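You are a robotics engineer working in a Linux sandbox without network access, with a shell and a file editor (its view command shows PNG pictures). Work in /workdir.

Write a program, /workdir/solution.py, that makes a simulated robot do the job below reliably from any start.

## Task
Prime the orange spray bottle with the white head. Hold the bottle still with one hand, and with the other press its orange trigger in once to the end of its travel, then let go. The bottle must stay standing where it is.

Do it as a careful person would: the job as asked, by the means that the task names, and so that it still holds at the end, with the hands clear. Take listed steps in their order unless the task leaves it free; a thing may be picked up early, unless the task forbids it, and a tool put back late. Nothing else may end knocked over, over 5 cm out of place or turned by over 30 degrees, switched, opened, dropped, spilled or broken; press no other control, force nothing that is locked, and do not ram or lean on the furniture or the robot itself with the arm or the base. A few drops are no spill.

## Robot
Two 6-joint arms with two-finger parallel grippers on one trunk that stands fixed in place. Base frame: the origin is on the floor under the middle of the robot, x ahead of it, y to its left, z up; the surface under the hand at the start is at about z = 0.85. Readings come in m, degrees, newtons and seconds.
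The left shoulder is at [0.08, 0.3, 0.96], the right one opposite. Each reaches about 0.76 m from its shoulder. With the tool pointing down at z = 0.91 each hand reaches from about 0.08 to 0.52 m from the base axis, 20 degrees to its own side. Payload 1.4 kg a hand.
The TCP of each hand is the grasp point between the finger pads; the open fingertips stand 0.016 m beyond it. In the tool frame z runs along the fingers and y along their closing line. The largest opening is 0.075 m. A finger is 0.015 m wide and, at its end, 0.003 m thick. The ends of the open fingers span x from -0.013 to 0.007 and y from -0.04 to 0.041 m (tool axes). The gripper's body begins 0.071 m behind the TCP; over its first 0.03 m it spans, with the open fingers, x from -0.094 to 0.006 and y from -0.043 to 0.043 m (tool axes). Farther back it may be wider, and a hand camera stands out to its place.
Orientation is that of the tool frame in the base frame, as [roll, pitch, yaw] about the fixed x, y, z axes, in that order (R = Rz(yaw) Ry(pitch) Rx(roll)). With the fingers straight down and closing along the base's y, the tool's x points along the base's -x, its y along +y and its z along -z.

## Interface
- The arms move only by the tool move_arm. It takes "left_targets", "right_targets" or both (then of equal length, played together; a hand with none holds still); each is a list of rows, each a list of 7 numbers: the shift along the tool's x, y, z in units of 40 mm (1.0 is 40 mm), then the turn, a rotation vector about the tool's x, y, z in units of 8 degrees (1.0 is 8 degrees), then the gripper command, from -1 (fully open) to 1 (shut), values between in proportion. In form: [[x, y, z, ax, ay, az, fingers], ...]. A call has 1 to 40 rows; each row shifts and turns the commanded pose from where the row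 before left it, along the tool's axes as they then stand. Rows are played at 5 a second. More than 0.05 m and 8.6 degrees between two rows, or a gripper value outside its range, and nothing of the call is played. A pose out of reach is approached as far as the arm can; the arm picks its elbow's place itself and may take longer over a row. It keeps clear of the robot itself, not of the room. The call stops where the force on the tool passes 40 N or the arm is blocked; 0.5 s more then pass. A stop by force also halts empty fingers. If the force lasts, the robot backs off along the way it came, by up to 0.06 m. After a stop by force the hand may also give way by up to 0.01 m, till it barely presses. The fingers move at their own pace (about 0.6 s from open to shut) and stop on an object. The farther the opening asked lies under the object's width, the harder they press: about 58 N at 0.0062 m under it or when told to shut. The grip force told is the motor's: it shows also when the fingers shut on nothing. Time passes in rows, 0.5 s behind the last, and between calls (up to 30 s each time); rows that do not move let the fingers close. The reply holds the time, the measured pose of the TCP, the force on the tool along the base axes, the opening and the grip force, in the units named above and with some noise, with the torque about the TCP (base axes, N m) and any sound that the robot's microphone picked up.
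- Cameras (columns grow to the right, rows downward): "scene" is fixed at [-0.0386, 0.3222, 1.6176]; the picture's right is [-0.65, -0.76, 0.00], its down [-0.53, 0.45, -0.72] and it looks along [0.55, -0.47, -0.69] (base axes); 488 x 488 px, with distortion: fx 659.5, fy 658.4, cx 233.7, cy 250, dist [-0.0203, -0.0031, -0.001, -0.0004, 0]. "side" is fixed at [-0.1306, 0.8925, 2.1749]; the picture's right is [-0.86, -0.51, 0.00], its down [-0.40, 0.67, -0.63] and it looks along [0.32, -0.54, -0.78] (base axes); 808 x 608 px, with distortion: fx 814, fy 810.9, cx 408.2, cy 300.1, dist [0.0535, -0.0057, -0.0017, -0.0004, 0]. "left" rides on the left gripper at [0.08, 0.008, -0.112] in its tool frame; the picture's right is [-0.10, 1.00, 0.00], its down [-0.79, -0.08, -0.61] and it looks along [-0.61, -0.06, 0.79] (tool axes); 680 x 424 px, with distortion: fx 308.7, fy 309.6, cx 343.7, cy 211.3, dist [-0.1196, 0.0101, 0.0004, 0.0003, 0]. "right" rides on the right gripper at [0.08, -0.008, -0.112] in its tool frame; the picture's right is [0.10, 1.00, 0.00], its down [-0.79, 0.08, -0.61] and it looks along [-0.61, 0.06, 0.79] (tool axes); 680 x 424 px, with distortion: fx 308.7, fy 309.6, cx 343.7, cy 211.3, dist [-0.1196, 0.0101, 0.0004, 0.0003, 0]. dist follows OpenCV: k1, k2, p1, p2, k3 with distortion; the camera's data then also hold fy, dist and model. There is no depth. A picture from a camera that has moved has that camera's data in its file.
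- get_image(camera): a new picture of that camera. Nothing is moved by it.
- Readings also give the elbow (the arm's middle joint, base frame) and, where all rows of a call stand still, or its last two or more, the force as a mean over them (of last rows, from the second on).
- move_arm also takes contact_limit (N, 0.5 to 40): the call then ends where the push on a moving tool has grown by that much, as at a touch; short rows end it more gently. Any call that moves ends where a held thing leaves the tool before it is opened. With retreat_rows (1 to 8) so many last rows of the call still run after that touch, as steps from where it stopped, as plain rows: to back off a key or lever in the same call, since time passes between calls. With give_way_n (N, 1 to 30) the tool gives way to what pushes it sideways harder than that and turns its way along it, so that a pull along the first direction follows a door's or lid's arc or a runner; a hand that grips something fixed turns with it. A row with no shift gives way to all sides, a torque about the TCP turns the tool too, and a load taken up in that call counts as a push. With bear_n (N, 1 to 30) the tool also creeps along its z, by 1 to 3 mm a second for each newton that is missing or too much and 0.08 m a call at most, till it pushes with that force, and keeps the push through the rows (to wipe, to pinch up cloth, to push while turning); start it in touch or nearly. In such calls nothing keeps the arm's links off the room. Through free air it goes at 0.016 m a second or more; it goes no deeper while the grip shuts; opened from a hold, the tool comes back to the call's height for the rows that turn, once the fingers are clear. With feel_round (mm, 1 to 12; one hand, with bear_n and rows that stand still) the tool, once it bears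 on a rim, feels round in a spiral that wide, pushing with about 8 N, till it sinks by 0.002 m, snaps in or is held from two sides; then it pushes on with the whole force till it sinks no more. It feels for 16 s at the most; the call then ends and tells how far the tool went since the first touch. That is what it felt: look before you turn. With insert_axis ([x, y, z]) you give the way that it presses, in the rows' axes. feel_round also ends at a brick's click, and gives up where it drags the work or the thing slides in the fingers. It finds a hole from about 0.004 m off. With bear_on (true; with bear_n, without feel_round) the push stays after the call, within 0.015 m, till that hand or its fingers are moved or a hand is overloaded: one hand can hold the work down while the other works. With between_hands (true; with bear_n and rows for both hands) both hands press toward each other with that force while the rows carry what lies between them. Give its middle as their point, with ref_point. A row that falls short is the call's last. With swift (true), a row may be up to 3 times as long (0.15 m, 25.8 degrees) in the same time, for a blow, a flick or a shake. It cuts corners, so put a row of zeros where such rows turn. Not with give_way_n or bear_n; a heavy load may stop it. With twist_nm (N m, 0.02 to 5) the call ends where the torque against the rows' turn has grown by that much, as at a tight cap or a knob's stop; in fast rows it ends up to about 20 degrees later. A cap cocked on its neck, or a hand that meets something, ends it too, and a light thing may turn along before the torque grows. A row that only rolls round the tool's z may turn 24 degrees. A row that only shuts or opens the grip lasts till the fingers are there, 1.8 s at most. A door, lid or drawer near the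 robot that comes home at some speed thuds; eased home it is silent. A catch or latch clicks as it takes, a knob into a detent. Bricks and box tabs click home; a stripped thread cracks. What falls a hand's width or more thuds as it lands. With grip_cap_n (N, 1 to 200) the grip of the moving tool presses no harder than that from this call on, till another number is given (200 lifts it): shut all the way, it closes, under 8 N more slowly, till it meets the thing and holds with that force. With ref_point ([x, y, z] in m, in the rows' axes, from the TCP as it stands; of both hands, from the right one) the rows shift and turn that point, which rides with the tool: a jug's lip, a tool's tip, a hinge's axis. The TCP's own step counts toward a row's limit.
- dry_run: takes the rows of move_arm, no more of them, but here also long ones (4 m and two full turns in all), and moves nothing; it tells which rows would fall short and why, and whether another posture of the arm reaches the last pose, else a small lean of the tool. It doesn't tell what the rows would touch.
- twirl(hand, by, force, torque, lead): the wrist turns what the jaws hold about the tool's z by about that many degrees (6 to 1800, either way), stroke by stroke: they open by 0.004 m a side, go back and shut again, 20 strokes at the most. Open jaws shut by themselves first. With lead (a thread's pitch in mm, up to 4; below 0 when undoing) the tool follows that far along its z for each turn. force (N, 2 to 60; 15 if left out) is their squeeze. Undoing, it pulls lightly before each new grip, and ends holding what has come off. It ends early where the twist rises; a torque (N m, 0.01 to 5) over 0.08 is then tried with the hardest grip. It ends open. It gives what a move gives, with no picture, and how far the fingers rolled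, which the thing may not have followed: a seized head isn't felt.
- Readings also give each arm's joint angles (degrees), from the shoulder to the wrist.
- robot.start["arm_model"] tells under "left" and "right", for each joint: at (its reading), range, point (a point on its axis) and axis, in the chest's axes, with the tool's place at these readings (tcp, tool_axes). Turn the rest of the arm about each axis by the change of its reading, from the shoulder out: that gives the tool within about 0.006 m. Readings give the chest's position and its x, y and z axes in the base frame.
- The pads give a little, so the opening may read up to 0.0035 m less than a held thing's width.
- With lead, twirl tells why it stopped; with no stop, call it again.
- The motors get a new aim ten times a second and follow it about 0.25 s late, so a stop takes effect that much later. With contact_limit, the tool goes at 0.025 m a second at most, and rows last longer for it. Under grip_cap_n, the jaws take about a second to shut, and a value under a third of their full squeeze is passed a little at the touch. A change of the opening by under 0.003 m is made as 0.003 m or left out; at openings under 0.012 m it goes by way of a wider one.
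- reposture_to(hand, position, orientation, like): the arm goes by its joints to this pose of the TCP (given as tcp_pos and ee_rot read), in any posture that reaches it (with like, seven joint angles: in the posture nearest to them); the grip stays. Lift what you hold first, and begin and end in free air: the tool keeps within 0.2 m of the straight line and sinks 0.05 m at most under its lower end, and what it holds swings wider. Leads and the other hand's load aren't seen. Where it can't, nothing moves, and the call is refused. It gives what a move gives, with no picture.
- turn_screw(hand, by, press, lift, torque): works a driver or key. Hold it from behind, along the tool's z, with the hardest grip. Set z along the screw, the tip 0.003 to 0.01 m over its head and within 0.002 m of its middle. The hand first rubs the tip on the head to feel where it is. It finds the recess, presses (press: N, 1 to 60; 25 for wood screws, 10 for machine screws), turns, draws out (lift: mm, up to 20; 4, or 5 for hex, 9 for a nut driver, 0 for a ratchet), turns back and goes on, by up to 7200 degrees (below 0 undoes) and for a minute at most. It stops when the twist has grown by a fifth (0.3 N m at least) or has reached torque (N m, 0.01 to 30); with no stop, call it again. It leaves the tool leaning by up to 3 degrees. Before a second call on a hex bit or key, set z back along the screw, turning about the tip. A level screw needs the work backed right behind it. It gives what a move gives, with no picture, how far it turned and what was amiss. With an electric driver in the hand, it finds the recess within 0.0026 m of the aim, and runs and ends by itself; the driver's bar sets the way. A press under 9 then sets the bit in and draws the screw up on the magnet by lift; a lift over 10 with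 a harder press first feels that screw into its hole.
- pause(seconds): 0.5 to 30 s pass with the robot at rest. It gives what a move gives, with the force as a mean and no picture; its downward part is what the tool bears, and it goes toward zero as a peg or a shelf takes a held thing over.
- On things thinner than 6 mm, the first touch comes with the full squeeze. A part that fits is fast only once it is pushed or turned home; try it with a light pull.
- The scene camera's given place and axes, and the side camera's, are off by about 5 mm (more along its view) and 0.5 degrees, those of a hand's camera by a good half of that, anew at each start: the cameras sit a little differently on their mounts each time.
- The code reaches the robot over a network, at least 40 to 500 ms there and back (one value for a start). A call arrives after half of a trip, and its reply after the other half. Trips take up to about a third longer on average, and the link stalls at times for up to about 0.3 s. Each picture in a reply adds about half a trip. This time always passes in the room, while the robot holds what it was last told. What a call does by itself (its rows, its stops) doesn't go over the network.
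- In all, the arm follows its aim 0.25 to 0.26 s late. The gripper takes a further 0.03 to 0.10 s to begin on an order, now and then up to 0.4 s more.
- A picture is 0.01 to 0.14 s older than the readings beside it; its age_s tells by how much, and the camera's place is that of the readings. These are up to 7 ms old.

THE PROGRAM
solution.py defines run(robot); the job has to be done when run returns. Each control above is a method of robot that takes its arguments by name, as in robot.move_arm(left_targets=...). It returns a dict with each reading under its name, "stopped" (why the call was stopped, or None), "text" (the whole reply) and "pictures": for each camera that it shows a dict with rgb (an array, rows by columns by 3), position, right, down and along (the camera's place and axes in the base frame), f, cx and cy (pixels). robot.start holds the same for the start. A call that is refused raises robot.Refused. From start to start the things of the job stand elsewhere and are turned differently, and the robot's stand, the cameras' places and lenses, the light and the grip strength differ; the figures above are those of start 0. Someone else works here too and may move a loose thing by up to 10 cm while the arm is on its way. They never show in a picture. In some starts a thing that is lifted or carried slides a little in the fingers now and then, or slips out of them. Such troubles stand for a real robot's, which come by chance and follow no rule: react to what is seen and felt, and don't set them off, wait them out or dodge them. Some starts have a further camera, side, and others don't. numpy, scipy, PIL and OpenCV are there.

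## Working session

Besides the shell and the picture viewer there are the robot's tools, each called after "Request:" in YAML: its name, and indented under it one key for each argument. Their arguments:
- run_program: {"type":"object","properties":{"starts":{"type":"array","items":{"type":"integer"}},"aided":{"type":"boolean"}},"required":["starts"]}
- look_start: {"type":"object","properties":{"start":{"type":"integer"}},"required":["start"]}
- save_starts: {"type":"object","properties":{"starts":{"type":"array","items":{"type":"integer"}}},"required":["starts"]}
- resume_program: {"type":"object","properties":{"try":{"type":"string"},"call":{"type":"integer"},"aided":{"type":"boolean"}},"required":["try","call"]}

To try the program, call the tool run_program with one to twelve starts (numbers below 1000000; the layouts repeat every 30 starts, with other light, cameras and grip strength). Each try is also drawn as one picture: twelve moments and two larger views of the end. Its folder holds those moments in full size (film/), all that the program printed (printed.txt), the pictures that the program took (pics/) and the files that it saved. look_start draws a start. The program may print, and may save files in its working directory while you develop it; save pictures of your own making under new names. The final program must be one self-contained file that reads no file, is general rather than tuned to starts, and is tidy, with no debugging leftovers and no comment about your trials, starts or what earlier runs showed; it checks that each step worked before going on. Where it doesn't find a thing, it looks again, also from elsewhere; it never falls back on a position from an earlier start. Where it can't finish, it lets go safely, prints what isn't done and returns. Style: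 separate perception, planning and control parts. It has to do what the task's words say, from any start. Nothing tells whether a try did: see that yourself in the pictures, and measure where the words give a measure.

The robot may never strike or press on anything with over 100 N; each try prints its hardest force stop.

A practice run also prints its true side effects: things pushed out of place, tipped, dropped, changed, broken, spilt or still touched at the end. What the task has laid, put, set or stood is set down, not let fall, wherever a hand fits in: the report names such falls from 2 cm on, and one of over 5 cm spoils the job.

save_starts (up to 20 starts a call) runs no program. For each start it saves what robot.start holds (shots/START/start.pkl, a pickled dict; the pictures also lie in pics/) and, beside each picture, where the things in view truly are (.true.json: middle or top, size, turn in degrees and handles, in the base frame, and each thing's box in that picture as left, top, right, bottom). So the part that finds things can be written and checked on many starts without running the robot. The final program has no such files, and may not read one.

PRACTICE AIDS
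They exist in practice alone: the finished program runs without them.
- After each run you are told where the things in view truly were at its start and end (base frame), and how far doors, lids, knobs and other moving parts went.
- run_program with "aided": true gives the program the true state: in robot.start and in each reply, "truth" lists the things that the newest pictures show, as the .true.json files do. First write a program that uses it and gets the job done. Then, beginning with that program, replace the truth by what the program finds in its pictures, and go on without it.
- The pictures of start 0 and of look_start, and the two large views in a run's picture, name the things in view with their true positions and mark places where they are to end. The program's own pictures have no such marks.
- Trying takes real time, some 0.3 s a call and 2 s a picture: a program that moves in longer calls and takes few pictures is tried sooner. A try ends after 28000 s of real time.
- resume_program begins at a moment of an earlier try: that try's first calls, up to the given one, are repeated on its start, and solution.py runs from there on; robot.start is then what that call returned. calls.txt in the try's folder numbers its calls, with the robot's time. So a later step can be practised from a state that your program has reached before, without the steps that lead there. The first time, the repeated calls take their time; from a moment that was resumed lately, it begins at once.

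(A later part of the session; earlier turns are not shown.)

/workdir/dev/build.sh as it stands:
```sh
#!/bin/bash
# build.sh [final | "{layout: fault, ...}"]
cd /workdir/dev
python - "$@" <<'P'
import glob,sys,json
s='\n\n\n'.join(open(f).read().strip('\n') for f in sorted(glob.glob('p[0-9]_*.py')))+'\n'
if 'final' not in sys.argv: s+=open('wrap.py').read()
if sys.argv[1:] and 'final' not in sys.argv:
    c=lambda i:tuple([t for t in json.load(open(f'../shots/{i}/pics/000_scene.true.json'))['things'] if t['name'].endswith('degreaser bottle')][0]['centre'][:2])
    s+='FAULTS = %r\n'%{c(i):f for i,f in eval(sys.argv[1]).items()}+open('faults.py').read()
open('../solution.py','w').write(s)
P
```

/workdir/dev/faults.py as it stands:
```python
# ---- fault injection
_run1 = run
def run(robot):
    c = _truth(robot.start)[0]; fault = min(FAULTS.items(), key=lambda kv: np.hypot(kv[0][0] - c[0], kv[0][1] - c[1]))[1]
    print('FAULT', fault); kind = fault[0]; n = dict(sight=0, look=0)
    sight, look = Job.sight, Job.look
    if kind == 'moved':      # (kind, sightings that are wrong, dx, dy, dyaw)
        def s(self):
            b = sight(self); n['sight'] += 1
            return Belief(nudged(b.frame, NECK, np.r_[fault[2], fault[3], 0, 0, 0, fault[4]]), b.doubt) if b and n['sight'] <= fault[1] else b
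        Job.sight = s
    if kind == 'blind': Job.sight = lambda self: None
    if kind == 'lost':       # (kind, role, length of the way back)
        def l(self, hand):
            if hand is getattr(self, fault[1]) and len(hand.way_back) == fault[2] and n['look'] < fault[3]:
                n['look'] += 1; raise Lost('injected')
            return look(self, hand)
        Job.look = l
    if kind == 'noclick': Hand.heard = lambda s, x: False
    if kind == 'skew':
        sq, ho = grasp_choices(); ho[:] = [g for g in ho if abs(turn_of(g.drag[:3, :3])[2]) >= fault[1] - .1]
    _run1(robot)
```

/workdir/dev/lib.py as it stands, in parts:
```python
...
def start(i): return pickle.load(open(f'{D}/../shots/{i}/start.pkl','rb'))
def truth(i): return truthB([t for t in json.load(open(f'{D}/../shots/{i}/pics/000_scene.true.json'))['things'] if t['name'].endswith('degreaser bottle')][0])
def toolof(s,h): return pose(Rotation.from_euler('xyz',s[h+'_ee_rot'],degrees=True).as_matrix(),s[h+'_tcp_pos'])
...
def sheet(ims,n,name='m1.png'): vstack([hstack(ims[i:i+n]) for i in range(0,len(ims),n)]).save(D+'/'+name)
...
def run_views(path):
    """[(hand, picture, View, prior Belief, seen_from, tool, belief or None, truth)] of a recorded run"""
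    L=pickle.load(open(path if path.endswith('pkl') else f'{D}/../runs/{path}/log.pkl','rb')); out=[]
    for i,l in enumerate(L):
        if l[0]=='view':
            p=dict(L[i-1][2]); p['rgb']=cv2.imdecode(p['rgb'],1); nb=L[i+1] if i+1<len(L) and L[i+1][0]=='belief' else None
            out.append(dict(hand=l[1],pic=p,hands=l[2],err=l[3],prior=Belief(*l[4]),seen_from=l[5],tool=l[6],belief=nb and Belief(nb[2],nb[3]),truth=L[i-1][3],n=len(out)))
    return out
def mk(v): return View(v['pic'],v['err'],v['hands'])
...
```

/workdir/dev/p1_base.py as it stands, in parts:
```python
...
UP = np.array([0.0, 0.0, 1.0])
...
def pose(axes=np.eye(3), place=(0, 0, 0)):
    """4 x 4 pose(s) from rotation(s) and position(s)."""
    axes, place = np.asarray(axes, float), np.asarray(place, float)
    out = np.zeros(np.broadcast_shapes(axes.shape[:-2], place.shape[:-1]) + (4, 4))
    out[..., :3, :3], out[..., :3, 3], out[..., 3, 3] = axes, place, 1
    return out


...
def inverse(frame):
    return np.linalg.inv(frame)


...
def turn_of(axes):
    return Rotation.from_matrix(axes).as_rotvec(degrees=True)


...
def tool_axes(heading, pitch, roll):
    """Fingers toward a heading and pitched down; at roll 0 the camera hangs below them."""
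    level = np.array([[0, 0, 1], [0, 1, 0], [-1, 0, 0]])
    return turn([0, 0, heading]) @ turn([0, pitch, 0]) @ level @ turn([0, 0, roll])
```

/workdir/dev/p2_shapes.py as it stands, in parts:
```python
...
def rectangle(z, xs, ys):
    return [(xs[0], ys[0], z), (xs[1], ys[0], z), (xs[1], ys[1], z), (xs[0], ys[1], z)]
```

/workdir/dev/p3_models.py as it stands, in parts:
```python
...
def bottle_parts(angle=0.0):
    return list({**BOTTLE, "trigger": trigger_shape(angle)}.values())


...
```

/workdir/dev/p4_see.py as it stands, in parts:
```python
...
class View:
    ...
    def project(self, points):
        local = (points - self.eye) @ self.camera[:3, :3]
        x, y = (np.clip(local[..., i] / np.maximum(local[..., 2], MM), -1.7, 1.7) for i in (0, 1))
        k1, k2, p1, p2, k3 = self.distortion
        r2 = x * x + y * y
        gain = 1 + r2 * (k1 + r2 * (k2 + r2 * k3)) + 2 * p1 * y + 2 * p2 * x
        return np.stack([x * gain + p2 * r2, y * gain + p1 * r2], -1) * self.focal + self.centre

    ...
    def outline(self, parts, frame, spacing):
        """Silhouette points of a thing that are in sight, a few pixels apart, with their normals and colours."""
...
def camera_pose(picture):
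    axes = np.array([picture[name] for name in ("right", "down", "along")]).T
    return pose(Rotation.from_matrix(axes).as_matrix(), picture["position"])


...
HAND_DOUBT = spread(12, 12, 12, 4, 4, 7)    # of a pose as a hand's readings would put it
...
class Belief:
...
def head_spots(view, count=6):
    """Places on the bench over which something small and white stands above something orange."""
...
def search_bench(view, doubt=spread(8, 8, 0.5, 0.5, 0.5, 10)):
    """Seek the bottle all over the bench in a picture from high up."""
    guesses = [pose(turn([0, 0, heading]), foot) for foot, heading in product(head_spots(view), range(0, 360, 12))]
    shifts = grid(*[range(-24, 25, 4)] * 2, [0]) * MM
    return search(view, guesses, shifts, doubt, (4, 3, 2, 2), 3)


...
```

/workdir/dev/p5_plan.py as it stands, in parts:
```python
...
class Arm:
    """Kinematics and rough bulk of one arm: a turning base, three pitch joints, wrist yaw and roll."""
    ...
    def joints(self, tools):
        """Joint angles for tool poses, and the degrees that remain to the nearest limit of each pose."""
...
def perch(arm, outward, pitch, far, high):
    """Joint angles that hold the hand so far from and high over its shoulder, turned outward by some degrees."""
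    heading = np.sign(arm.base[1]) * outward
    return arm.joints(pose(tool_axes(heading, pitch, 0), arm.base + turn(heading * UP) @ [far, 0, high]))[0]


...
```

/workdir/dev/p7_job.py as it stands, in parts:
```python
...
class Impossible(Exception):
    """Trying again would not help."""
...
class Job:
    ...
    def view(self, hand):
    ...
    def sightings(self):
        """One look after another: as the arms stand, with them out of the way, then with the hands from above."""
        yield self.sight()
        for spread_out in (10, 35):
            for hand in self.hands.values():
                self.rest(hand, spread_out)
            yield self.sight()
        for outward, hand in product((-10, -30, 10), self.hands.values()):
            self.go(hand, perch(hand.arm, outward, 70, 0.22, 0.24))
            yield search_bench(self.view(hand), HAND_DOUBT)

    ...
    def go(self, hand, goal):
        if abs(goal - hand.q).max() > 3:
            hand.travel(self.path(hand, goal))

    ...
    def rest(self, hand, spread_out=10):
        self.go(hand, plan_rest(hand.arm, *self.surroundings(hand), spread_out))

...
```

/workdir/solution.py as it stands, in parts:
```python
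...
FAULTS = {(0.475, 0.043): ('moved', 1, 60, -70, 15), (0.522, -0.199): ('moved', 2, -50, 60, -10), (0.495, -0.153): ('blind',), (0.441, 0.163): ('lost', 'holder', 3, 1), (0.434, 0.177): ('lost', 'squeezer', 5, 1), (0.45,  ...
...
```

Request:
run_program:
  starts: [0,1,2,3,5,6]
  aided: true

```text
start 0: the program ran to its end; ended at 110 s after 61 calls; force stops 0; side effects: none; picture: runs/013_start0/film.png
truly, at the start (base frame, m): bike degreaser bottle middle [0.475, 0.043, 0.962], turned -127.0 degrees; bike degreaser bottle trigger middle [0.493, 0.067, 1.03], turned to -0.0 degrees (shut 0.0, open 20.0); microfibre cloth middle [0.53, -0.512, 0.853], its own corners [[0.42, -0.417, 0.854], [0.435, -0.619, 0.853], [0.639, -0.607, 0.855], [0.626, -0.402, 0.856]], 100% lying open; nail brush middle [0.67, -0.37, 0.867], turned -5.0 degrees; wiring harness middle [0.695, 0.289, 0.857], turned 163.0 degrees; lock ring middle [0.7, -0.28, 0.9], turned -90.0 degrees; yellow harness brake connector middle [0.699, 0.239, 0.865], turned -60.0 degrees; yellow-ringed harness brake connector middle [0.707, 0.278, 0.864], turned -121.0 degrees; blue-ringed harness throttle connector middle [0.709, 0.253, 0.868], turned -80.0 degrees; green harness display connector middle [0.72, 0.251, 0.876], turned -59.0 degrees; harness branch middle [0.729, 0.299, 0.869]; harness branch middle [0.732, 0.294, 0.865]; harness branch middle [0.733, 0.297, 0.858]; harness branch middle [0.739, 0.29, 0.859]; harness cable middle [0.74, 0.269, 0.859]; harness main connector middle [0.744, 0.238, 0.856], turned 56.0 degrees
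truly, at the end (base frame, m): bike degreaser bottle middle [0.477, 0.043, 0.962], turned -127.0 degrees; bike degreaser bottle trigger middle [0.495, 0.068, 1.03], turned to -0.0 degrees (shut 0.0, open 20.0); microfibre cloth middle [0.53, -0.512, 0.853], its own corners [[0.42, -0.417, 0.854], [0.435, -0.619, 0.853], [0.639, -0.607, 0.855], [0.626, -0.402, 0.856]], 100% lying open; nail brush middle [0.67, -0.37, 0.867], turned -5.0 degrees; lock ring middle [0.7, -0.28, 0.9], turned -90.0 degrees; wiring harness middle [0.695, 0.289, 0.857], turned 163.0 degrees; yellow-ringed harness brake connector middle [0.707, 0.278, 0.864], turned -121.0 degrees; yellow harness brake connector middle [0.699, 0.239, 0.865], turned -60.0 degrees; blue-ringed harness throttle connector middle [0.709, 0.253, 0.868], turned -80.0 degrees; green harness display connector middle [0.72, 0.251, 0.876], turned -59.0 degrees; harness branch middle [0.729, 0.299, 0.869]; harness branch middle [0.732, 0.294, 0.865]; harness branch middle [0.733, 0.297, 0.858]; harness branch middle [0.739, 0.29, 0.859]
truly, parts that move: bike degreaser bottle trigger turns from 0 (shut) to 20 (open) degrees: -0 at the start, -0 to 20 on the way, -0 at the end; right brake handle turns from 0 (shut) to 22 (open) degrees: -0 at the start, -0 to -0 on the way, -0 at the end; left brake handle turns from 0 (shut) to 22 (open) degrees: -0 at the start, -0 to -0 on the way, -0 at the end
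FAULT ('moved', 1, 60, -70, 15)
Backing off: the bottle has been moved.
PLAN 0.17 squeezer left hd-110 p  7 r   0 at [ 16.7   1.3 146.7] | hold hd   0 p 30 r   0 at [  9.1   0.  213. ]
SHUT right 30 0.0238 ; SHUT left 30 0.0503 click; seen 19.0; The bottle is primed.
cpu 40, t 108, min support 0.83

start 1: the program ran to its end; ended at 125 s after 67 calls; force stops 0; side effects: none; picture: runs/013_start1/film.png
truly, at the start (base frame, m): bike degreaser bottle middle [0.522, -0.199, 0.962], turned -145.0 degrees; bike degreaser bottle trigger middle [0.547, -0.182, 1.03], turned to -0.0 degrees (shut 0.0, open 20.0); lock ring middle [0.6, -0.33, 0.9], turned -90.0 degrees; nail brush middle [0.57, -0.42, 0.867], turned -5.0 degrees; wiring harness middle [0.595, 0.239, 0.857], turned 163.0 degrees; yellow-ringed harness brake connector middle [0.607, 0.228, 0.864], turned -121.0 degrees; yellow harness brake connector middle [0.599, 0.189, 0.865], turned -60.0 degrees; blue-ringed harness throttle connector middle [0.609, 0.203, 0.868], turned -80.0 degrees; harness branch middle [0.629, 0.249, 0.869]; green harness display connector middle [0.62, 0.201, 0.876], turned -59.0 degrees; harness branch middle [0.632, 0.244, 0.865]; harness branch middle [0.633, 0.247, 0.858]; harness branch middle [0.639, 0.24, 0.859]; harness cable middle [0.64, 0.219, 0.859]; microfibre cloth middle [0.43, -0.562, 0.853], its own corners [[0.32, -0.467, 0.854], [0.335, -0.669, 0.853], [0.539, -0.657, 0.855], [0.526, -0.452, 0.856]], 100% lying open; harness main connector middle [0.644, 0.188, 0.856], turned 56.0 degrees
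truly, at the end (base frame, m): bike degreaser bottle middle [0.523, -0.2, 0.962], turned -146.0 degrees; bike degreaser bottle trigger middle [0.549, -0.182, 1.03], turned to -0.0 degrees (shut 0.0, open 20.0); lock ring middle [0.6, -0.33, 0.9], turned -90.0 degrees; nail brush middle [0.57, -0.42, 0.867], turned -5.0 degrees; microfibre cloth middle [0.43, -0.562, 0.853], its own corners [[0.32, -0.467, 0.854], [0.335, -0.669, 0.853], [0.539, -0.657, 0.855], [0.526, -0.452, 0.856]], 100% lying open; wiring harness middle [0.595, 0.239, 0.857], turned 163.0 degrees; yellow-ringed harness brake connector middle [0.607, 0.228, 0.864], turned -121.0 degrees; harness branch middle [0.629, 0.249, 0.869]; blue-ringed harness throttle connector middle [0.609, 0.203, 0.868], turned -80.0 degrees; yellow harness brake connector middle [0.599, 0.189, 0.865], turned -60.0 degrees; green harness display connector middle [0.62, 0.201, 0.876], turned -59.0 degrees; harness branch middle [0.632, 0.244, 0.865]; harness branch middle [0.633, 0.247, 0.858]; harness branch middle [0.639, 0.24, 0.859]; harness cable middle [0.64, 0.219, 0.859]; harness main connector middle [0.644, 0.188, 0.856], turned 56.0 degrees
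truly, parts that move: bike degreaser bottle trigger turns from 0 (shut) to 20 (open) degrees: -0 at the start, -0 to 20 on the way, -0 at the end; left brake handle turns from 0 (shut) to 22 (open) degrees: -0 at the start, -0 to -0 on the way, -0 at the end; right brake handle turns from 0 (shut) to 22 (open) degrees: -0 at the start, -0 to -0 on the way, -0 at the end; left barrel adjuster turns from 0 (shut) to 1800 (open) degrees: 0 at the start, 0 to 0 on the way, 0 at the end
FAULT ('moved', 2, -50, 60, -10)
Backing off: the bottle has been moved.
PLAN 0.17 squeezer left hd-110 p  7 r   0 at [ 16.7   1.3 146.7] | hold hd   0 p 30 r   0 at [  9.1   0.  213. ]
SHUT right 30 0.024 ; SHUT left 30 0.0503 click; seen 19.0; The bottle is primed.
cpu 47, t 123, min support 0.84

start 2: the program ran to its end; ended at 286 s after 56 calls; force stops 0; side effects: none; picture: runs/013_start2/film.png
truly, at the start (base frame, m): bike degreaser bottle middle [0.495, -0.153, 0.962], turned -114.0 degrees; bike degreaser bottle trigger middle [0.508, -0.125, 1.03], turned to -0.0 degrees (shut 0.0, open 20.0); microfibre cloth middle [0.48, -0.512, 0.853], its own corners [[0.37, -0.417, 0.854], [0.385, -0.619, 0.853], [0.589, -0.607, 0.855], [0.576, -0.402, 0.856]], 100% lying open; nail brush middle [0.62, -0.37, 0.867], turned -5.0 degrees; wiring harness middle [0.645, 0.289, 0.857], turned 163.0 degrees; lock ring middle [0.65, -0.28, 0.9], turned -90.0 degrees; yellow harness brake connector middle [0.649, 0.239, 0.865], turned -60.0 degrees; yellow-ringed harness brake connector middle [0.657, 0.278, 0.864], turned -121.0 degrees; blue-ringed harness throttle connector middle [0.659, 0.253, 0.868], turned -80.0 degrees; green harness display connector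 middle [0.67, 0.251, 0.876], turned -59.0 degrees; harness branch middle [0.679, 0.299, 0.869]; harness branch middle [0.682, 0.294, 0.865]; harness branch middle [0.683, 0.297, 0.858]; harness branch middle [0.689, 0.29, 0.859]; harness cable middle [0.69, 0.269, 0.859]; harness main connector middle [0.694, 0.238, 0.856], turned 56.0 degrees
truly, at the end (base frame, m): bike degreaser bottle middle [0.495, -0.153, 0.962], turned -114.0 degrees; bike degreaser bottle trigger middle [0.508, -0.125, 1.03], turned to -0.0 degrees (shut 0.0, open 20.0); microfibre cloth middle [0.48, -0.512, 0.853], its own corners [[0.37, -0.417, 0.854], [0.385, -0.619, 0.853], [0.589, -0.607, 0.855], [0.576, -0.402, 0.856]], 100% lying open; nail brush middle [0.62, -0.37, 0.867], turned -5.0 degrees; sponge middle [0.58, -0.68, 0.866]; lock ring middle [0.65, -0.28, 0.9], turned -90.0 degrees
truly, parts that move: bike degreaser bottle trigger turns from 0 (shut) to 20 (open) degrees: -0 at the start, -0 to -0 on the way, -0 at the end
FAULT ('blind',)
   !! 33.6 None None ['left hand out of reach, approached as far as the arm can: row 10 (row 10: joint 4 at its end (1 is at the shoulder); short by 0.015 m and 4.0 degrees)']
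Backing off: the left arm did not get through (it fell short).
   !! 69.6 None None ['left hand out of reach, approached as far as the arm can: row 10 (row 10: joint 4 at its end (1 is at the shoulder); short by 0.011 m and 3.0 degrees)']
Backing off: the left arm did not get through (it fell short).
   !! 105.6 None None ['left hand out of reach, approached as far as the arm can: row 10 (row 10: joint 4 at its end (1 is at the shoulder); short by 0.007 m and 2.0 degrees)']
Backing off: the left arm did not get through (it fell short).
   !! 141.6 None None ['left hand out of reach, approached as far as the arm can: row 10 (row 10: joint 4 at its end (1 is at the shoulder); short by 0.011 m and 3.0 degrees)']
Backing off: the left arm did not get through (it fell short).
   !! 177.6 None None ['left hand out of reach, approached as far as the arm can: row 10 (row 10: joint 4 at its end (1 is at the shoulder); short by 0.011 m and 2.0 degrees)']
Backing off: the left arm did not get through (it fell short).
   !! 213.8 None None ['left hand out of reach, approached as far as the arm can: row 10 (row 10: joint 4 at its end (1 is at the shoulder); short by 0.008 m and 2.0 degrees)']
Backing off: the left arm did not get through (it fell short).
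   !! 249.9 None None ['left hand out of reach, approached as far as the arm can: row 10 (row 10: joint 4 at its end (1 is at the shoulder); short by 0.011 m and 3.0 degrees)']
Backing off: the left arm did not get through (it fell short).
   !! 286.1 None None ['left hand out of reach, approached as far as the arm can: row 10 (row 10: joint 4 at its end (1 is at the shoulder); short by 0.007 m and 2.0 degrees)']
Backing off: the left arm did not get through (it fell short).
Not done: the trigger has not been pressed, because every attempt has failed.
cpu 10, t 286, min support 1.00

start 3: the program ran to its end; ended at 164 s after 77 calls; force stops 0; side effects: none; picture: runs/013_start3/film.png
truly, at the start (base frame, m): bike degreaser bottle middle [0.441, 0.163, 0.962], turned 62.0 degrees; bike degreaser bottle trigger middle [0.427, 0.136, 1.03], turned to -0.0 degrees (shut 0.0, open 20.0); microfibre cloth middle [0.43, -0.462, 0.853], its own corners [[0.32, -0.367, 0.854], [0.335, -0.569, 0.853], [0.539, -0.557, 0.855], [0.526, -0.352, 0.856]], 100% lying open; nail brush middle [0.57, -0.32, 0.867], turned -5.0 degrees; yellow harness brake connector middle [0.599, 0.289, 0.865], turned -60.0 degrees; wiring harness middle [0.595, 0.339, 0.857], turned 163.0 degrees; blue-ringed harness throttle connector middle [0.609, 0.303, 0.868], turned -80.0 degrees; yellow-ringed harness brake connector middle [0.607, 0.328, 0.864], turned -121.0 degrees; green harness display connector middle [0.62, 0.301, 0.876], turned -59.0 degrees; harness branch middle [0.629, 0.349, 0.869]; harness branch middle [0.632, 0.344, 0.865]; harness branch middle [0.633, 0.347, 0.858]; harness cable middle [0.64, 0.319, 0.859]; harness branch middle [0.639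, 0.34, 0.859]; harness main connector middle [0.644, 0.288, 0.856], turned 56.0 degrees; right brake handle middle [0.663, 0.206, 0.862], turned to -0.0 degrees (shut 0.0, open 22.0)
truly, at the end (base frame, m): bike degreaser bottle middle [0.44, 0.163, 0.962], turned 63.0 degrees; bike degreaser bottle trigger middle [0.426, 0.136, 1.03], turned to -0.0 degrees (shut 0.0, open 20.0); microfibre cloth middle [0.43, -0.462, 0.853], its own corners [[0.32, -0.367, 0.854], [0.335, -0.569, 0.853], [0.539, -0.557, 0.855], [0.526, -0.352, 0.856]], 100% lying open; nail brush middle [0.57, -0.32, 0.867], turned -5.0 degrees; lock ring middle [0.6, -0.23, 0.9], turned -90.0 degrees; wiring harness middle [0.595, 0.339, 0.857], turned 163.0 degrees; yellow-ringed harness brake connector middle [0.607, 0.328, 0.864], turned -121.0 degrees; yellow harness brake connector middle [0.599, 0.289, 0.865], turned -60.0 degrees; blue-ringed harness throttle connector middle [0.609, 0.303, 0.868], turned -80.0 degrees; green harness display connector middle [0.62, 0.301, 0.876], turned -59.0 degrees; harness branch middle [0.629, 0.349, 0.869]; harness branch middle [0.632, 0.344, 0.865]; harness branch middle [0.633, 0.347, 0.858]; harness branch middle [0.639, 0.34, 0.859]; harness cable middle [0.64, 0.319, 0.859]; harness main connector middle [0.644, 0.288, 0.856], turned 56.0 degrees
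truly, parts that move: bike degreaser bottle trigger turns from 0 (shut) to 20 (open) degrees: -0 at the start, -0 to 20 on the way, -0 at the end; right brake handle turns from 0 (shut) to 22 (open) degrees: -0 at the start, -0 to -0 on the way, -0 at the end; left brake handle turns from 0 (shut) to 22 (open) degrees: -0 at the start, -0 to -0 on the way, -0 at the end
FAULT ('lost', 'holder', 3, 1)
Backing off: injected.
PLAN 0.41 squeezer left hd  86 p -0 r   0 at [ 15.3  -5.1 144. ] | hold hd 180 p 10 r  -0 at [ 35.9   0.  213.4]
SHUT right 30 0.024 ; SHUT left 30 0.0506 click; seen 20.0; The bottle is primed.
cpu 66, t 163, min support 0.81

start 5: the program ran to its end; ended at 204 s after 100 calls; force stops 0; side effects: none; picture: runs/013_start5/film.png
truly, at the start (base frame, m): bike degreaser bottle middle [0.434, 0.177, 0.962], turned -43.0 degrees; bike degreaser bottle trigger middle [0.411, 0.198, 1.03], turned to -0.0 degrees (shut 0.0, open 20.0); microfibre cloth middle [0.48, -0.512, 0.853], its own corners [[0.37, -0.417, 0.854], [0.385, -0.619, 0.853], [0.589, -0.607, 0.855], [0.576, -0.402, 0.856]], 100% lying open; nail brush middle [0.62, -0.37, 0.867], turned -5.0 degrees; wiring harness middle [0.645, 0.289, 0.857], turned 163.0 degrees; lock ring middle [0.65, -0.28, 0.9], turned -90.0 degrees; yellow harness brake connector middle [0.649, 0.239, 0.865], turned -60.0 degrees; yellow-ringed harness brake connector middle [0.657, 0.278, 0.864], turned -121.0 degrees; blue-ringed harness throttle connector middle [0.659, 0.253, 0.868], turned -80.0 degrees; green harness display connector middle [0.67, 0.251, 0.876], turned -59.0 degrees; harness branch middle [0.679, 0.299, 0.869]; harness branch middle [0.682, 0.294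, 0.865]; harness branch middle [0.683, 0.297, 0.858]; harness branch middle [0.689, 0.29, 0.859]; harness cable middle [0.69, 0.269, 0.859]; harness main connector middle [0.694, 0.238, 0.856], turned 56.0 degrees
truly, at the end (base frame, m): bike degreaser bottle middle [0.436, 0.176, 0.962], turned -43.0 degrees; bike degreaser bottle trigger middle [0.414, 0.197, 1.03], turned to -0.0 degrees (shut 0.0, open 20.0); microfibre cloth middle [0.48, -0.512, 0.853], its own corners [[0.37, -0.417, 0.854], [0.385, -0.619, 0.853], [0.589, -0.607, 0.855], [0.576, -0.402, 0.856]], 100% lying open; nail brush middle [0.62, -0.37, 0.867], turned -5.0 degrees; lock ring middle [0.65, -0.28, 0.9], turned -90.0 degrees; wiring harness middle [0.645, 0.289, 0.857], turned 163.0 degrees; yellow-ringed harness brake connector middle [0.657, 0.278, 0.864], turned -121.0 degrees; blue-ringed harness throttle connector middle [0.659, 0.253, 0.868], turned -80.0 degrees; yellow harness brake connector middle [0.649, 0.239, 0.865], turned -60.0 degrees; harness branch middle [0.679, 0.299, 0.869]; green harness display connector middle [0.67, 0.251, 0.876], turned -59.0 degrees; harness branch middle [0.682, 0.294, 0.865]; harness branch middle [0.683, 0.297, 0.858]; harness branch middle [0.689, 0.29, 0.859]; test lead plug middle [0.641, 0.616, 0.855], turned 96.0 degrees; harness cable middle [0.69, 0.269, 0.859]
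truly, parts that move: bike degreaser bottle trigger turns from 0 (shut) to 20 (open) degrees: -0 at the start, -0 to 20 on the way, -0 at the end; right brake handle turns from 0 (shut) to 22 (open) degrees: -0 at the start, -0 to -0 on the way, -0 at the end; left brake handle turns from 0 (shut) to 22 (open) degrees: -0 at the start, -0 to -0 on the way, -0 at the end
FAULT ('lost', 'squeezer', 5, 1)
SHUT left 30 0.0239 ; Backing off: injected.
PLAN 0.24 squeezer right hd-110 p -0 r   0 at [ 15.   -3.3 148. ] | hold hd 180 p 60 r  -0 at [ 20.    0.  215.9]
SHUT left 30 0.0239 ; SHUT right 30 0.0502 click; seen 20.0; The bottle is primed.
cpu 52, t 201, min support 0.83

start 6: the program ran to its end; ended at 116 s after 60 calls; force stops 0; side effects: none; picture: runs/013_start6/film.png
truly, at the start (base frame, m): bike degreaser bottle middle [0.45, 0.018, 0.962], turned -55.0 degrees; bike degreaser bottle trigger middle [0.433, 0.043, 1.03], turned to -0.0 degrees (shut 0.0, open 20.0); nail brush middle [0.62, -0.42, 0.867], turned -5.0 degrees; lock ring middle [0.65, -0.33, 0.9], turned -90.0 degrees; wiring harness middle [0.645, 0.239, 0.857], turned 163.0 degrees; yellow-ringed harness brake connector middle [0.657, 0.228, 0.864], turned -121.0 degrees; microfibre cloth middle [0.48, -0.562, 0.853], its own corners [[0.37, -0.467, 0.854], [0.385, -0.669, 0.853], [0.589, -0.657, 0.855], [0.576, -0.452, 0.856]], 100% lying open; yellow harness brake connector middle [0.649, 0.189, 0.865], turned -60.0 degrees; blue-ringed harness throttle connector middle [0.659, 0.203, 0.868], turned -80.0 degrees; harness branch middle [0.679, 0.249, 0.869]; green harness display connector middle [0.67, 0.201, 0.876], turned -59.0 degrees; harness branch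 middle [0.682, 0.244, 0.865]; harness branch middle [0.683, 0.247, 0.858]; harness branch middle [0.689, 0.24, 0.859]; harness cable middle [0.69, 0.219, 0.859]; harness main connector middle [0.694, 0.188, 0.856], turned 56.0 degrees
truly, at the end (base frame, m): bike degreaser bottle middle [0.451, 0.018, 0.962], turned -55.0 degrees; bike degreaser bottle trigger middle [0.433, 0.043, 1.03], turned to -0.0 degrees (shut 0.0, open 20.0); microfibre cloth middle [0.48, -0.562, 0.853], its own corners [[0.37, -0.467, 0.854], [0.385, -0.669, 0.853], [0.589, -0.657, 0.855], [0.576, -0.452, 0.856]], 100% lying open; nail brush middle [0.62, -0.42, 0.867], turned -5.0 degrees; lock ring middle [0.65, -0.33, 0.9], turned -90.0 degrees; wiring harness middle [0.645, 0.239, 0.857], turned 163.0 degrees; yellow-ringed harness brake connector middle [0.657, 0.228, 0.864], turned -121.0 degrees; blue-ringed harness throttle connector middle [0.659, 0.203, 0.868], turned -80.0 degrees; yellow harness brake connector middle [0.649, 0.189, 0.865], turned -60.0 degrees; harness branch middle [0.679, 0.249, 0.869]; green harness display connector middle [0.67, 0.201, 0.876], turned -59.0 degrees; harness branch middle [0.682, 0.244, 0.865]; harness branch middle [0.683, 0.247, 0.858]; harness branch middle [0.689, 0.24, 0.859]; test lead plug middle [0.641, 0.566, 0.855], turned 96.0 degrees; harness cable middle [0.69, 0.219, 0.859]
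truly, parts that move: bike degreaser bottle trigger turns from 0 (shut) to 20 (open) degrees: -0 at the start, -0 to 20 on the way, -0 at the end; right brake handle turns from 0 (shut) to 22 (open) degrees: -0 at the start, -0 to -0 on the way, -0 at the end; left brake handle turns from 0 (shut) to 22 (open) degrees: -0 at the start, -0 to -0 on the way, -0 at the end; right barrel adjuster turns from 0 (shut) to 1800 (open) degrees: 0 at the start, 0 to 0 on the way, 0 at the end; left barrel adjuster turns from 0 (shut) to 1800 (open) degrees: 0 at the start, 0 to 0 on the way, 0 at the end
FAULT ('noclick',)
SIGHT None
SIGHT None
SHUT left 30 0.0239 ; SHUT right 30 0.049 click; SHUT right 45 0.0482 ; seen 20.0; The bottle is primed.
cpu 37, t 114, min support 0.90
```

```bash
cd /workdir/dev; python - <<'E'
from lib import *
np.set_printoptions(suppress=True,linewidth=200,precision=2)
s=start(2); a=Arm(s,'left'); print(a.base,a.lengths,a.wrist)
cam=inverse(toolof(s,'left'))@camera_pose(s['pictures']['left'])
for pitch in (45,50,55,60,65,70,75,80):
  best=None
  for far in np.arange(.14,.40,.02):
    for high in np.arange(.1,.45,.01):
        T=pose(tool_axes(0,pitch,0),a.base+[far,0,high]); q,room=a.joints(T)
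        if room>6 and (best is None or high>best[0]+1e-6): best=(high,far,q,(T@cam)[:3,3])
  print(pitch,best)
E
grep -h SIGHT ../runs/013_start6/detail.txt; cat cam.py | head -30
```

```text
[0.06 0.3  0.96] [0.26 0.25 0.07] [-0.04 -0.   -0.17]
45 (np.float64(0.24999999999999992), np.float64(0.25999999999999995), array([  0.  , -13.15,  66.66,  81.49,  90.01,   0.01]), array([0.18, 0.31, 1.23]))
50 (np.float64(0.22999999999999995), np.float64(0.29999999999999993), array([ 0.  , -4.01, 62.57, 81.44, 90.01,  0.01]), array([0.23, 0.31, 1.22]))
55 (np.float64(0.19999999999999996), np.float64(0.25999999999999995), array([  0.  , -11.75,  75.08,  81.67,  90.01,   0.01]), array([0.19, 0.31, 1.21]))
60 (np.float64(0.17999999999999997), np.float64(0.29999999999999993), array([ 0.  , -1.65, 69.99, 81.66, 90.01,  0.01]), array([0.24, 0.31, 1.2 ]))
65 (np.float64(0.14999999999999997), np.float64(0.23999999999999996), array([  0.  , -12.8 ,  85.83,  81.97,  90.01,   0.01]), array([0.18, 0.31, 1.18]))
70 (np.float64(0.13), np.float64(0.25999999999999995), array([ 0.  , -6.22, 84.54, 81.69, 90.01,  0.01]), array([0.21, 0.31, 1.17]))
75 (np.float64(0.1), np.float64(0.21999999999999997), array([  0.  , -12.46,  96.36,  81.1 ,  90.01,   0.01]), array([0.17, 0.31, 1.15]))
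80 None
SIGHT (array([0.45 , 0.006, 0.85 ]), array([ -0. ,   0.2, 125. ]))
SIGHT (array([0.451, 0.007, 0.85 ]), array([  0. ,  -0. , 125.5]))
import numpy as np, cv2, pickle
from kin import *
from PIL import Image, ImageDraw
def cam_pose(p):
    R=np.array([p['right'],p['down'],p['along']]).T
    return pose(Rot.from_matrix(R).as_matrix(),p['position'])
def proj(p,X,C=None):
    C=cam_pose(p) if C is None else C
    Y=(np.asarray(X)-C[:3,3])@C[:3,:3]
    x,y=Y[...,0]/Y[...,2],Y[...,1]/Y[...,2]
    k1,k2,p1,p2,k3=p['dist']; r2=x*x+y*y; g=1+r2*(k1+r2*(k2+r2*k3))
    return np.stack([p['f']*(x*g+2*p1*x*y+p2*(r2+2*x*x))+p['cx'],p['fy']*(y*g+p1*(r2+2*y*y)+2*p2*x*y)+p['cy']],-1)
def rectify(p,o,eu,ev,ur,vr,ppm=4000,C=None,gain=1,gamma=1,grid=.01):
    u=np.arange(ur[0],ur[1],1/ppm); v=np.arange(vr[1],vr[0],-1/ppm)
    X=o+u[None,:,None]*eu+v[:,None,None]*ev
    m=proj(p,X,C).astype(np.float32)
    im=cv2.remap(p['rgb'],m[...,0],m[...,1],cv2.INTER_CUBIC)
    im=Image.fromarray(np.clip(255*(im/255*gain)**gamma,0,255).astype(np.uint8)); d=ImageDraw.Draw(im,'RGBA')
    for a in np.arange(np.ceil(ur[0]/grid),ur[1]/grid):
        x=(a*grid-ur[0])*ppm; d.line([x,0,x,len(v)],fill=(0,255,255,120 if a%5==0 else 50)); d.text((x+1,1),'%d'%round(a*grid*1e3),fill=(0,0,255))
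    for a in np.arange(np.ceil(vr[0]/grid),vr[1]/grid):
        y=(vr[1]-a*grid)*ppm; d.line([0,y,len(u),y],fill=(0,255,255,120 if a%5==0 else 50)); d.text((1,y-10),'%d'%round(a*grid*1e3),fill=(0,0,255))
    return im
def hstack(ims):
    W=Image.new('RGB',(sum(i.width for i in ims),max(i.height for i in ims))); x=0
    for i in ims: W.paste(i,(x,0)); x+=i.width
    return W
def vstack(ims):
    W=Image.new('RGB',(max(i.width for i in ims),sum(i.height for i in ims))); y=0
    for i in ims: W.paste(i,(0,y)); y+=i.height
```

```bash
cd /workdir/dev; sed -i 's/perch(hand.arm, outward, 70, 0.22, 0.24)/perch(hand.arm, outward, 55, 0.26, 0.19)/' p7_job.py; cat >> faults.py <<'E'
_run2 = run
def run(robot):
    if list(FAULTS.values())[0][0] != 'survey': return _run2(robot)
    def prime(self):
        for h in self.hands.values(): self.rest(h, 10)
        for outward, hand in product((-10, -35), self.hands.values()):
            self.go(hand, perch(hand.arm, outward, 55, 0.26, 0.19)); hand.bottle = Belief(pose(), HAND_DOUBT); b = search_bench(self.view(hand), HAND_DOUBT); hand.bottle = None
            print(hand.name, outward, b and (b.frame[:3, 3].round(3), turn_of(b.frame[:3, :3]).round(), round(b.support, 2)))
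        raise Impossible('survey')
    Job.prime = prime; _run1(robot)
E
./build.sh "{0:('survey',)}"
```

```text
(no output)
```

Request:
run_program:
  starts: [2,5,14,9,22]
  aided: true

```text
start 2: the program ran to its end; ended at 25 s after 10 calls; force stops 0; side effects: none; picture: runs/014_start2/film.png
truly, at the start (base frame, m): bike degreaser bottle middle [0.495, -0.153, 0.962], turned -114.0 degrees; bike degreaser bottle trigger middle [0.508, -0.125, 1.03], turned to -0.0 degrees (shut 0.0, open 20.0); microfibre cloth middle [0.48, -0.512, 0.853], its own corners [[0.37, -0.417, 0.854], [0.385, -0.619, 0.853], [0.589, -0.607, 0.855], [0.576, -0.402, 0.856]], 100% lying open; nail brush middle [0.62, -0.37, 0.867], turned -5.0 degrees; wiring harness middle [0.645, 0.289, 0.857], turned 163.0 degrees; lock ring middle [0.65, -0.28, 0.9], turned -90.0 degrees; yellow harness brake connector middle [0.649, 0.239, 0.865], turned -60.0 degrees; yellow-ringed harness brake connector middle [0.657, 0.278, 0.864], turned -121.0 degrees; blue-ringed harness throttle connector middle [0.659, 0.253, 0.868], turned -80.0 degrees; green harness display connector middle [0.67, 0.251, 0.876], turned -59.0 degrees; harness branch middle [0.679, 0.299, 0.869]; harness branch middle [0.682, 0.294, 0.865]; harness branch middle [0.683, 0.297, 0.858]; harness branch middle [0.689, 0.29, 0.859]; harness cable middle [0.69, 0.269, 0.859]; harness main connector middle [0.694, 0.238, 0.856], turned 56.0 degrees
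truly, at the end (base frame, m): bike degreaser bottle middle [0.495, -0.153, 0.962], turned -114.0 degrees; bike degreaser bottle trigger middle [0.508, -0.125, 1.03], turned to -0.0 degrees (shut 0.0, open 20.0)
truly, parts that move: bike degreaser bottle trigger turns from 0 (shut) to 20 (open) degrees: -0 at the start, -0 to -0 on the way, -0 at the end
left -10 None
right -10 (array([ 0.48 , -0.161,  0.835]), array([ 0.,  2., 66.]), np.float64(0.95))
left -35 None
right -35 None
Not done: the trigger has not been pressed, because survey.
cpu 8, t 25, min support 1.00

start 5: the program ran to its end; ended at 28 s after 10 calls; force stops 0; side effects: none; picture: runs/014_start5/film.png
truly, at the start (base frame, m): bike degreaser bottle middle [0.434, 0.177, 0.962], turned -43.0 degrees; bike degreaser bottle trigger middle [0.411, 0.198, 1.03], turned to -0.0 degrees (shut 0.0, open 20.0); microfibre cloth middle [0.48, -0.512, 0.853], its own corners [[0.37, -0.417, 0.854], [0.385, -0.619, 0.853], [0.589, -0.607, 0.855], [0.576, -0.402, 0.856]], 100% lying open; nail brush middle [0.62, -0.37, 0.867], turned -5.0 degrees; wiring harness middle [0.645, 0.289, 0.857], turned 163.0 degrees; lock ring middle [0.65, -0.28, 0.9], turned -90.0 degrees; yellow harness brake connector middle [0.649, 0.239, 0.865], turned -60.0 degrees; yellow-ringed harness brake connector middle [0.657, 0.278, 0.864], turned -121.0 degrees; blue-ringed harness throttle connector middle [0.659, 0.253, 0.868], turned -80.0 degrees; green harness display connector middle [0.67, 0.251, 0.876], turned -59.0 degrees; harness branch middle [0.679, 0.299, 0.869]; harness branch middle [0.682, 0.294, 0.865]; harness branch middle [0.683, 0.297, 0.858]; harness branch middle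 [0.689, 0.29, 0.859]; harness cable middle [0.69, 0.269, 0.859]; harness main connector middle [0.694, 0.238, 0.856], turned 56.0 degrees
truly, at the end (base frame, m): bike degreaser bottle middle [0.434, 0.177, 0.962], turned -43.0 degrees; bike degreaser bottle trigger middle [0.411, 0.198, 1.03], turned to -0.0 degrees (shut 0.0, open 20.0)
truly, parts that move: bike degreaser bottle trigger turns from 0 (shut) to 20 (open) degrees: -0 at the start, -0 to -0 on the way, -0 at the end
left -10 (array([0.446, 0.167, 0.849]), array([  0.,  -1., 135.]), np.float64(0.93))
right -10 (array([0.411, 0.141, 0.846]), array([  3.,  -0., 112.]), np.float64(0.57))
left -35 (array([0.45 , 0.16 , 0.852]), array([ -0.,   0., 135.]), np.float64(0.94))
right -35 None
Not done: the trigger has not been pressed, because survey.
cpu 7, t 28, min support 1.00

start 14: the program ran to its end; ended at 25 s after 10 calls; force stops 0; side effects: none; picture: runs/014_start14/film.png
truly, at the start (base frame, m): bike degreaser bottle middle [0.621, 0.189, 0.962], turned -121.0 degrees; bike degreaser bottle trigger middle [0.637, 0.215, 1.03], turned to -0.0 degrees (shut 0.0, open 20.0); microfibre cloth middle [0.53, -0.462, 0.853], its own corners [[0.42, -0.367, 0.854], [0.435, -0.569, 0.853], [0.639, -0.557, 0.855], [0.626, -0.352, 0.856]], 100% lying open; nail brush middle [0.67, -0.32, 0.867], turned -5.0 degrees; yellow harness brake connector middle [0.699, 0.289, 0.865], turned -60.0 degrees; wiring harness middle [0.695, 0.339, 0.857], turned 163.0 degrees; yellow-ringed harness brake connector middle [0.707, 0.328, 0.864], turned -121.0 degrees; blue-ringed harness throttle connector middle [0.709, 0.303, 0.868], turned -80.0 degrees; lock ring middle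 [0.7, -0.23, 0.9], turned -90.0 degrees; green harness display connector middle [0.72, 0.301, 0.876], turned -59.0 degrees; harness branch middle [0.729, 0.349, 0.869]; harness branch middle [0.732, 0.344, 0.865]; harness branch middle [0.733, 0.347, 0.858]; harness cable middle [0.74, 0.319, 0.859]; harness branch middle [0.739, 0.34, 0.859]; harness main connector middle [0.744, 0.288, 0.856], turned 56.0 degrees
truly, at the end (base frame, m): bike degreaser bottle middle [0.621, 0.189, 0.962], turned -121.0 degrees; bike degreaser bottle trigger middle [0.637, 0.215, 1.03], turned to -0.0 degrees (shut 0.0, open 20.0)
truly, parts that move: bike degreaser bottle trigger turns from 0 (shut) to 20 (open) degrees: -0 at the start, -0 to -0 on the way, -0 at the end
left -10 None
right -10 None
left -35 None
right -35 None
Not done: the trigger has not been pressed, because survey.
cpu 8, t 25, min support 1.00

start 9: the program ran to its end; ended at 28 s after 10 calls; force stops 0; side effects: none; picture: runs/014_start9/film.png
truly, at the start (base frame, m): bike degreaser bottle middle [0.521, 0.144, 0.962], turned -44.0 degrees; bike degreaser bottle trigger middle [0.499, 0.165, 1.03], turned to -0.0 degrees (shut 0.0, open 20.0); microfibre cloth middle [0.48, -0.512, 0.853], its own corners [[0.37, -0.417, 0.854], [0.385, -0.619, 0.853], [0.589, -0.607, 0.855], [0.576, -0.402, 0.856]], 100% lying open; nail brush middle [0.62, -0.37, 0.867], turned -5.0 degrees; lock ring middle [0.65, -0.28, 0.9], turned -90.0 degrees; yellow harness brake connector middle [0.649, 0.239, 0.865], turned -60.0 degrees; yellow-ringed harness brake connector middle [0.657, 0.278, 0.864], turned -121.0 degrees; blue-ringed harness throttle connector middle [0.659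, 0.253, 0.868], turned -80.0 degrees; green harness display connector middle [0.67, 0.251, 0.876], turned -59.0 degrees; harness branch middle [0.679, 0.299, 0.869]; harness branch middle [0.682, 0.294, 0.865]; harness branch middle [0.683, 0.297, 0.858]; harness branch middle [0.689, 0.29, 0.859]; harness cable middle [0.69, 0.269, 0.859]; harness main connector middle [0.694, 0.238, 0.856], turned 56.0 degrees; right brake handle middle [0.713, 0.156, 0.862], turned to -0.0 degrees (shut 0.0, open 22.0)
truly, at the end (base frame, m): bike degreaser bottle middle [0.521, 0.144, 0.962], turned -44.0 degrees; bike degreaser bottle trigger middle [0.499, 0.165, 1.03], turned to -0.0 degrees (shut 0.0, open 20.0)
truly, parts that move: bike degreaser bottle trigger turns from 0 (shut) to 20 (open) degrees: -0 at the start, -0 to -0 on the way, -0 at the end; right brake handle turns from 0 (shut) to 22 (open) degrees: -0 at the start, -0 to -0 on the way, -0 at the end
left -10 (array([0.536, 0.135, 0.851]), array([  0.,   1., 138.]), np.float64(0.86))
right -10 None
left -35 (array([0.528, 0.133, 0.848]), array([  0.,   2., 139.]), np.float64(0.89))
right -35 (array([0.551, 0.164, 0.857]), array([  2.,   1., 132.]), np.float64(0.74))
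Not done: the trigger has not been pressed, because survey.
cpu 8, t 28, min support 1.00

start 22: the program ran to its end; ended at 26 s after 10 calls; force stops 0; side effects: none; picture: runs/014_start22/film.png
truly, at the start (base frame, m): bike degreaser bottle middle [0.455, 0.084, 0.962], turned 21.0 degrees; bike degreaser bottle trigger middle [0.426, 0.073, 1.03], turned to -0.0 degrees (shut 0.0, open 20.0); nail brush middle [0.62, -0.42, 0.867], turned -5.0 degrees; lock ring middle [0.65, -0.33, 0.9], turned -90.0 degrees; wiring harness middle [0.645, 0.239, 0.857], turned 163.0 degrees; yellow-ringed harness brake connector middle [0.657, 0.228, 0.864], turned -121.0 degrees; yellow harness brake connector middle [0.649, 0.189, 0.865], turned -60.0 degrees; blue-ringed harness throttle connector middle [0.659, 0.203, 0.868], turned -80.0 degrees; microfibre cloth middle [0.48, -0.562, 0.853], its own corners [[0.37, -0.467, 0.854], [0.385, -0.669, 0.853], [0.589, -0.657, 0.855], [0.576, -0.452, 0.856]], 100% lying open; harness branch middle [0.679, 0.249, 0.869]; green harness display connector middle [0.67, 0.201, 0.876], turned -59.0 degrees; harness branch middle [0.682, 0.244, 0.865]; harness branch middle [0.683, 0.247, 0.858]; harness branch middle [0.689, 0.24, 0.859]; harness cable middle [0.69, 0.219, 0.859]; harness main connector middle [0.694, 0.188, 0.856], turned 56.0 degrees
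truly, at the end (base frame, m): bike degreaser bottle middle [0.455, 0.084, 0.962], turned 21.0 degrees; bike degreaser bottle trigger middle [0.426, 0.073, 1.03], turned to -0.0 degrees (shut 0.0, open 20.0)
truly, parts that move: bike degreaser bottle trigger turns from 0 (shut) to 20 (open) degrees: -0 at the start, -0 to -0 on the way, -0 at the end
left -10 (array([0.464, 0.096, 0.838]), array([  -1.,    3., -159.]), np.float64(0.96))
right -10 (array([0.457, 0.117, 0.856]), array([   1.,    1., -157.]), np.float64(0.86))
left -35 (array([0.472, 0.096, 0.845]), array([  -0.,    3., -159.]), np.float64(0.95))
right -35 (array([0.463, 0.126, 0.849]), array([  -2.,    1., -158.]), np.float64(0.82))
Not done: the trigger has not been pressed, because survey.
cpu 8, t 26, min support 1.00
```

```bash
cd /workdir/dev; cat > t_survey.py <<'E'
from lib import *
ims=[]
for n in (2,14,5):
    for v in run_views(f'014_start{n}'):
        view=mk(v); im=Image.fromarray(v['pic']['rgb']); d=ImageDraw.Draw(im); B=truth(n)
        for k,f in enumerate(head_spots(view)):
            u=view.project(f[None]+.21*UP)[0]; d.ellipse([*(u-6),*(u+6)],outline='red' if k else 'lime',width=2)
        for u in view.project(view.outline(bottle_parts(),B,6.)[0]): d.rectangle([*(u-.5),*(u+.5)],fill='cyan')
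        ims.append(im.rotate(180).resize((476,297)))
sheet(ims,4)
E
python t_survey.py
```

```text
(no output)
```

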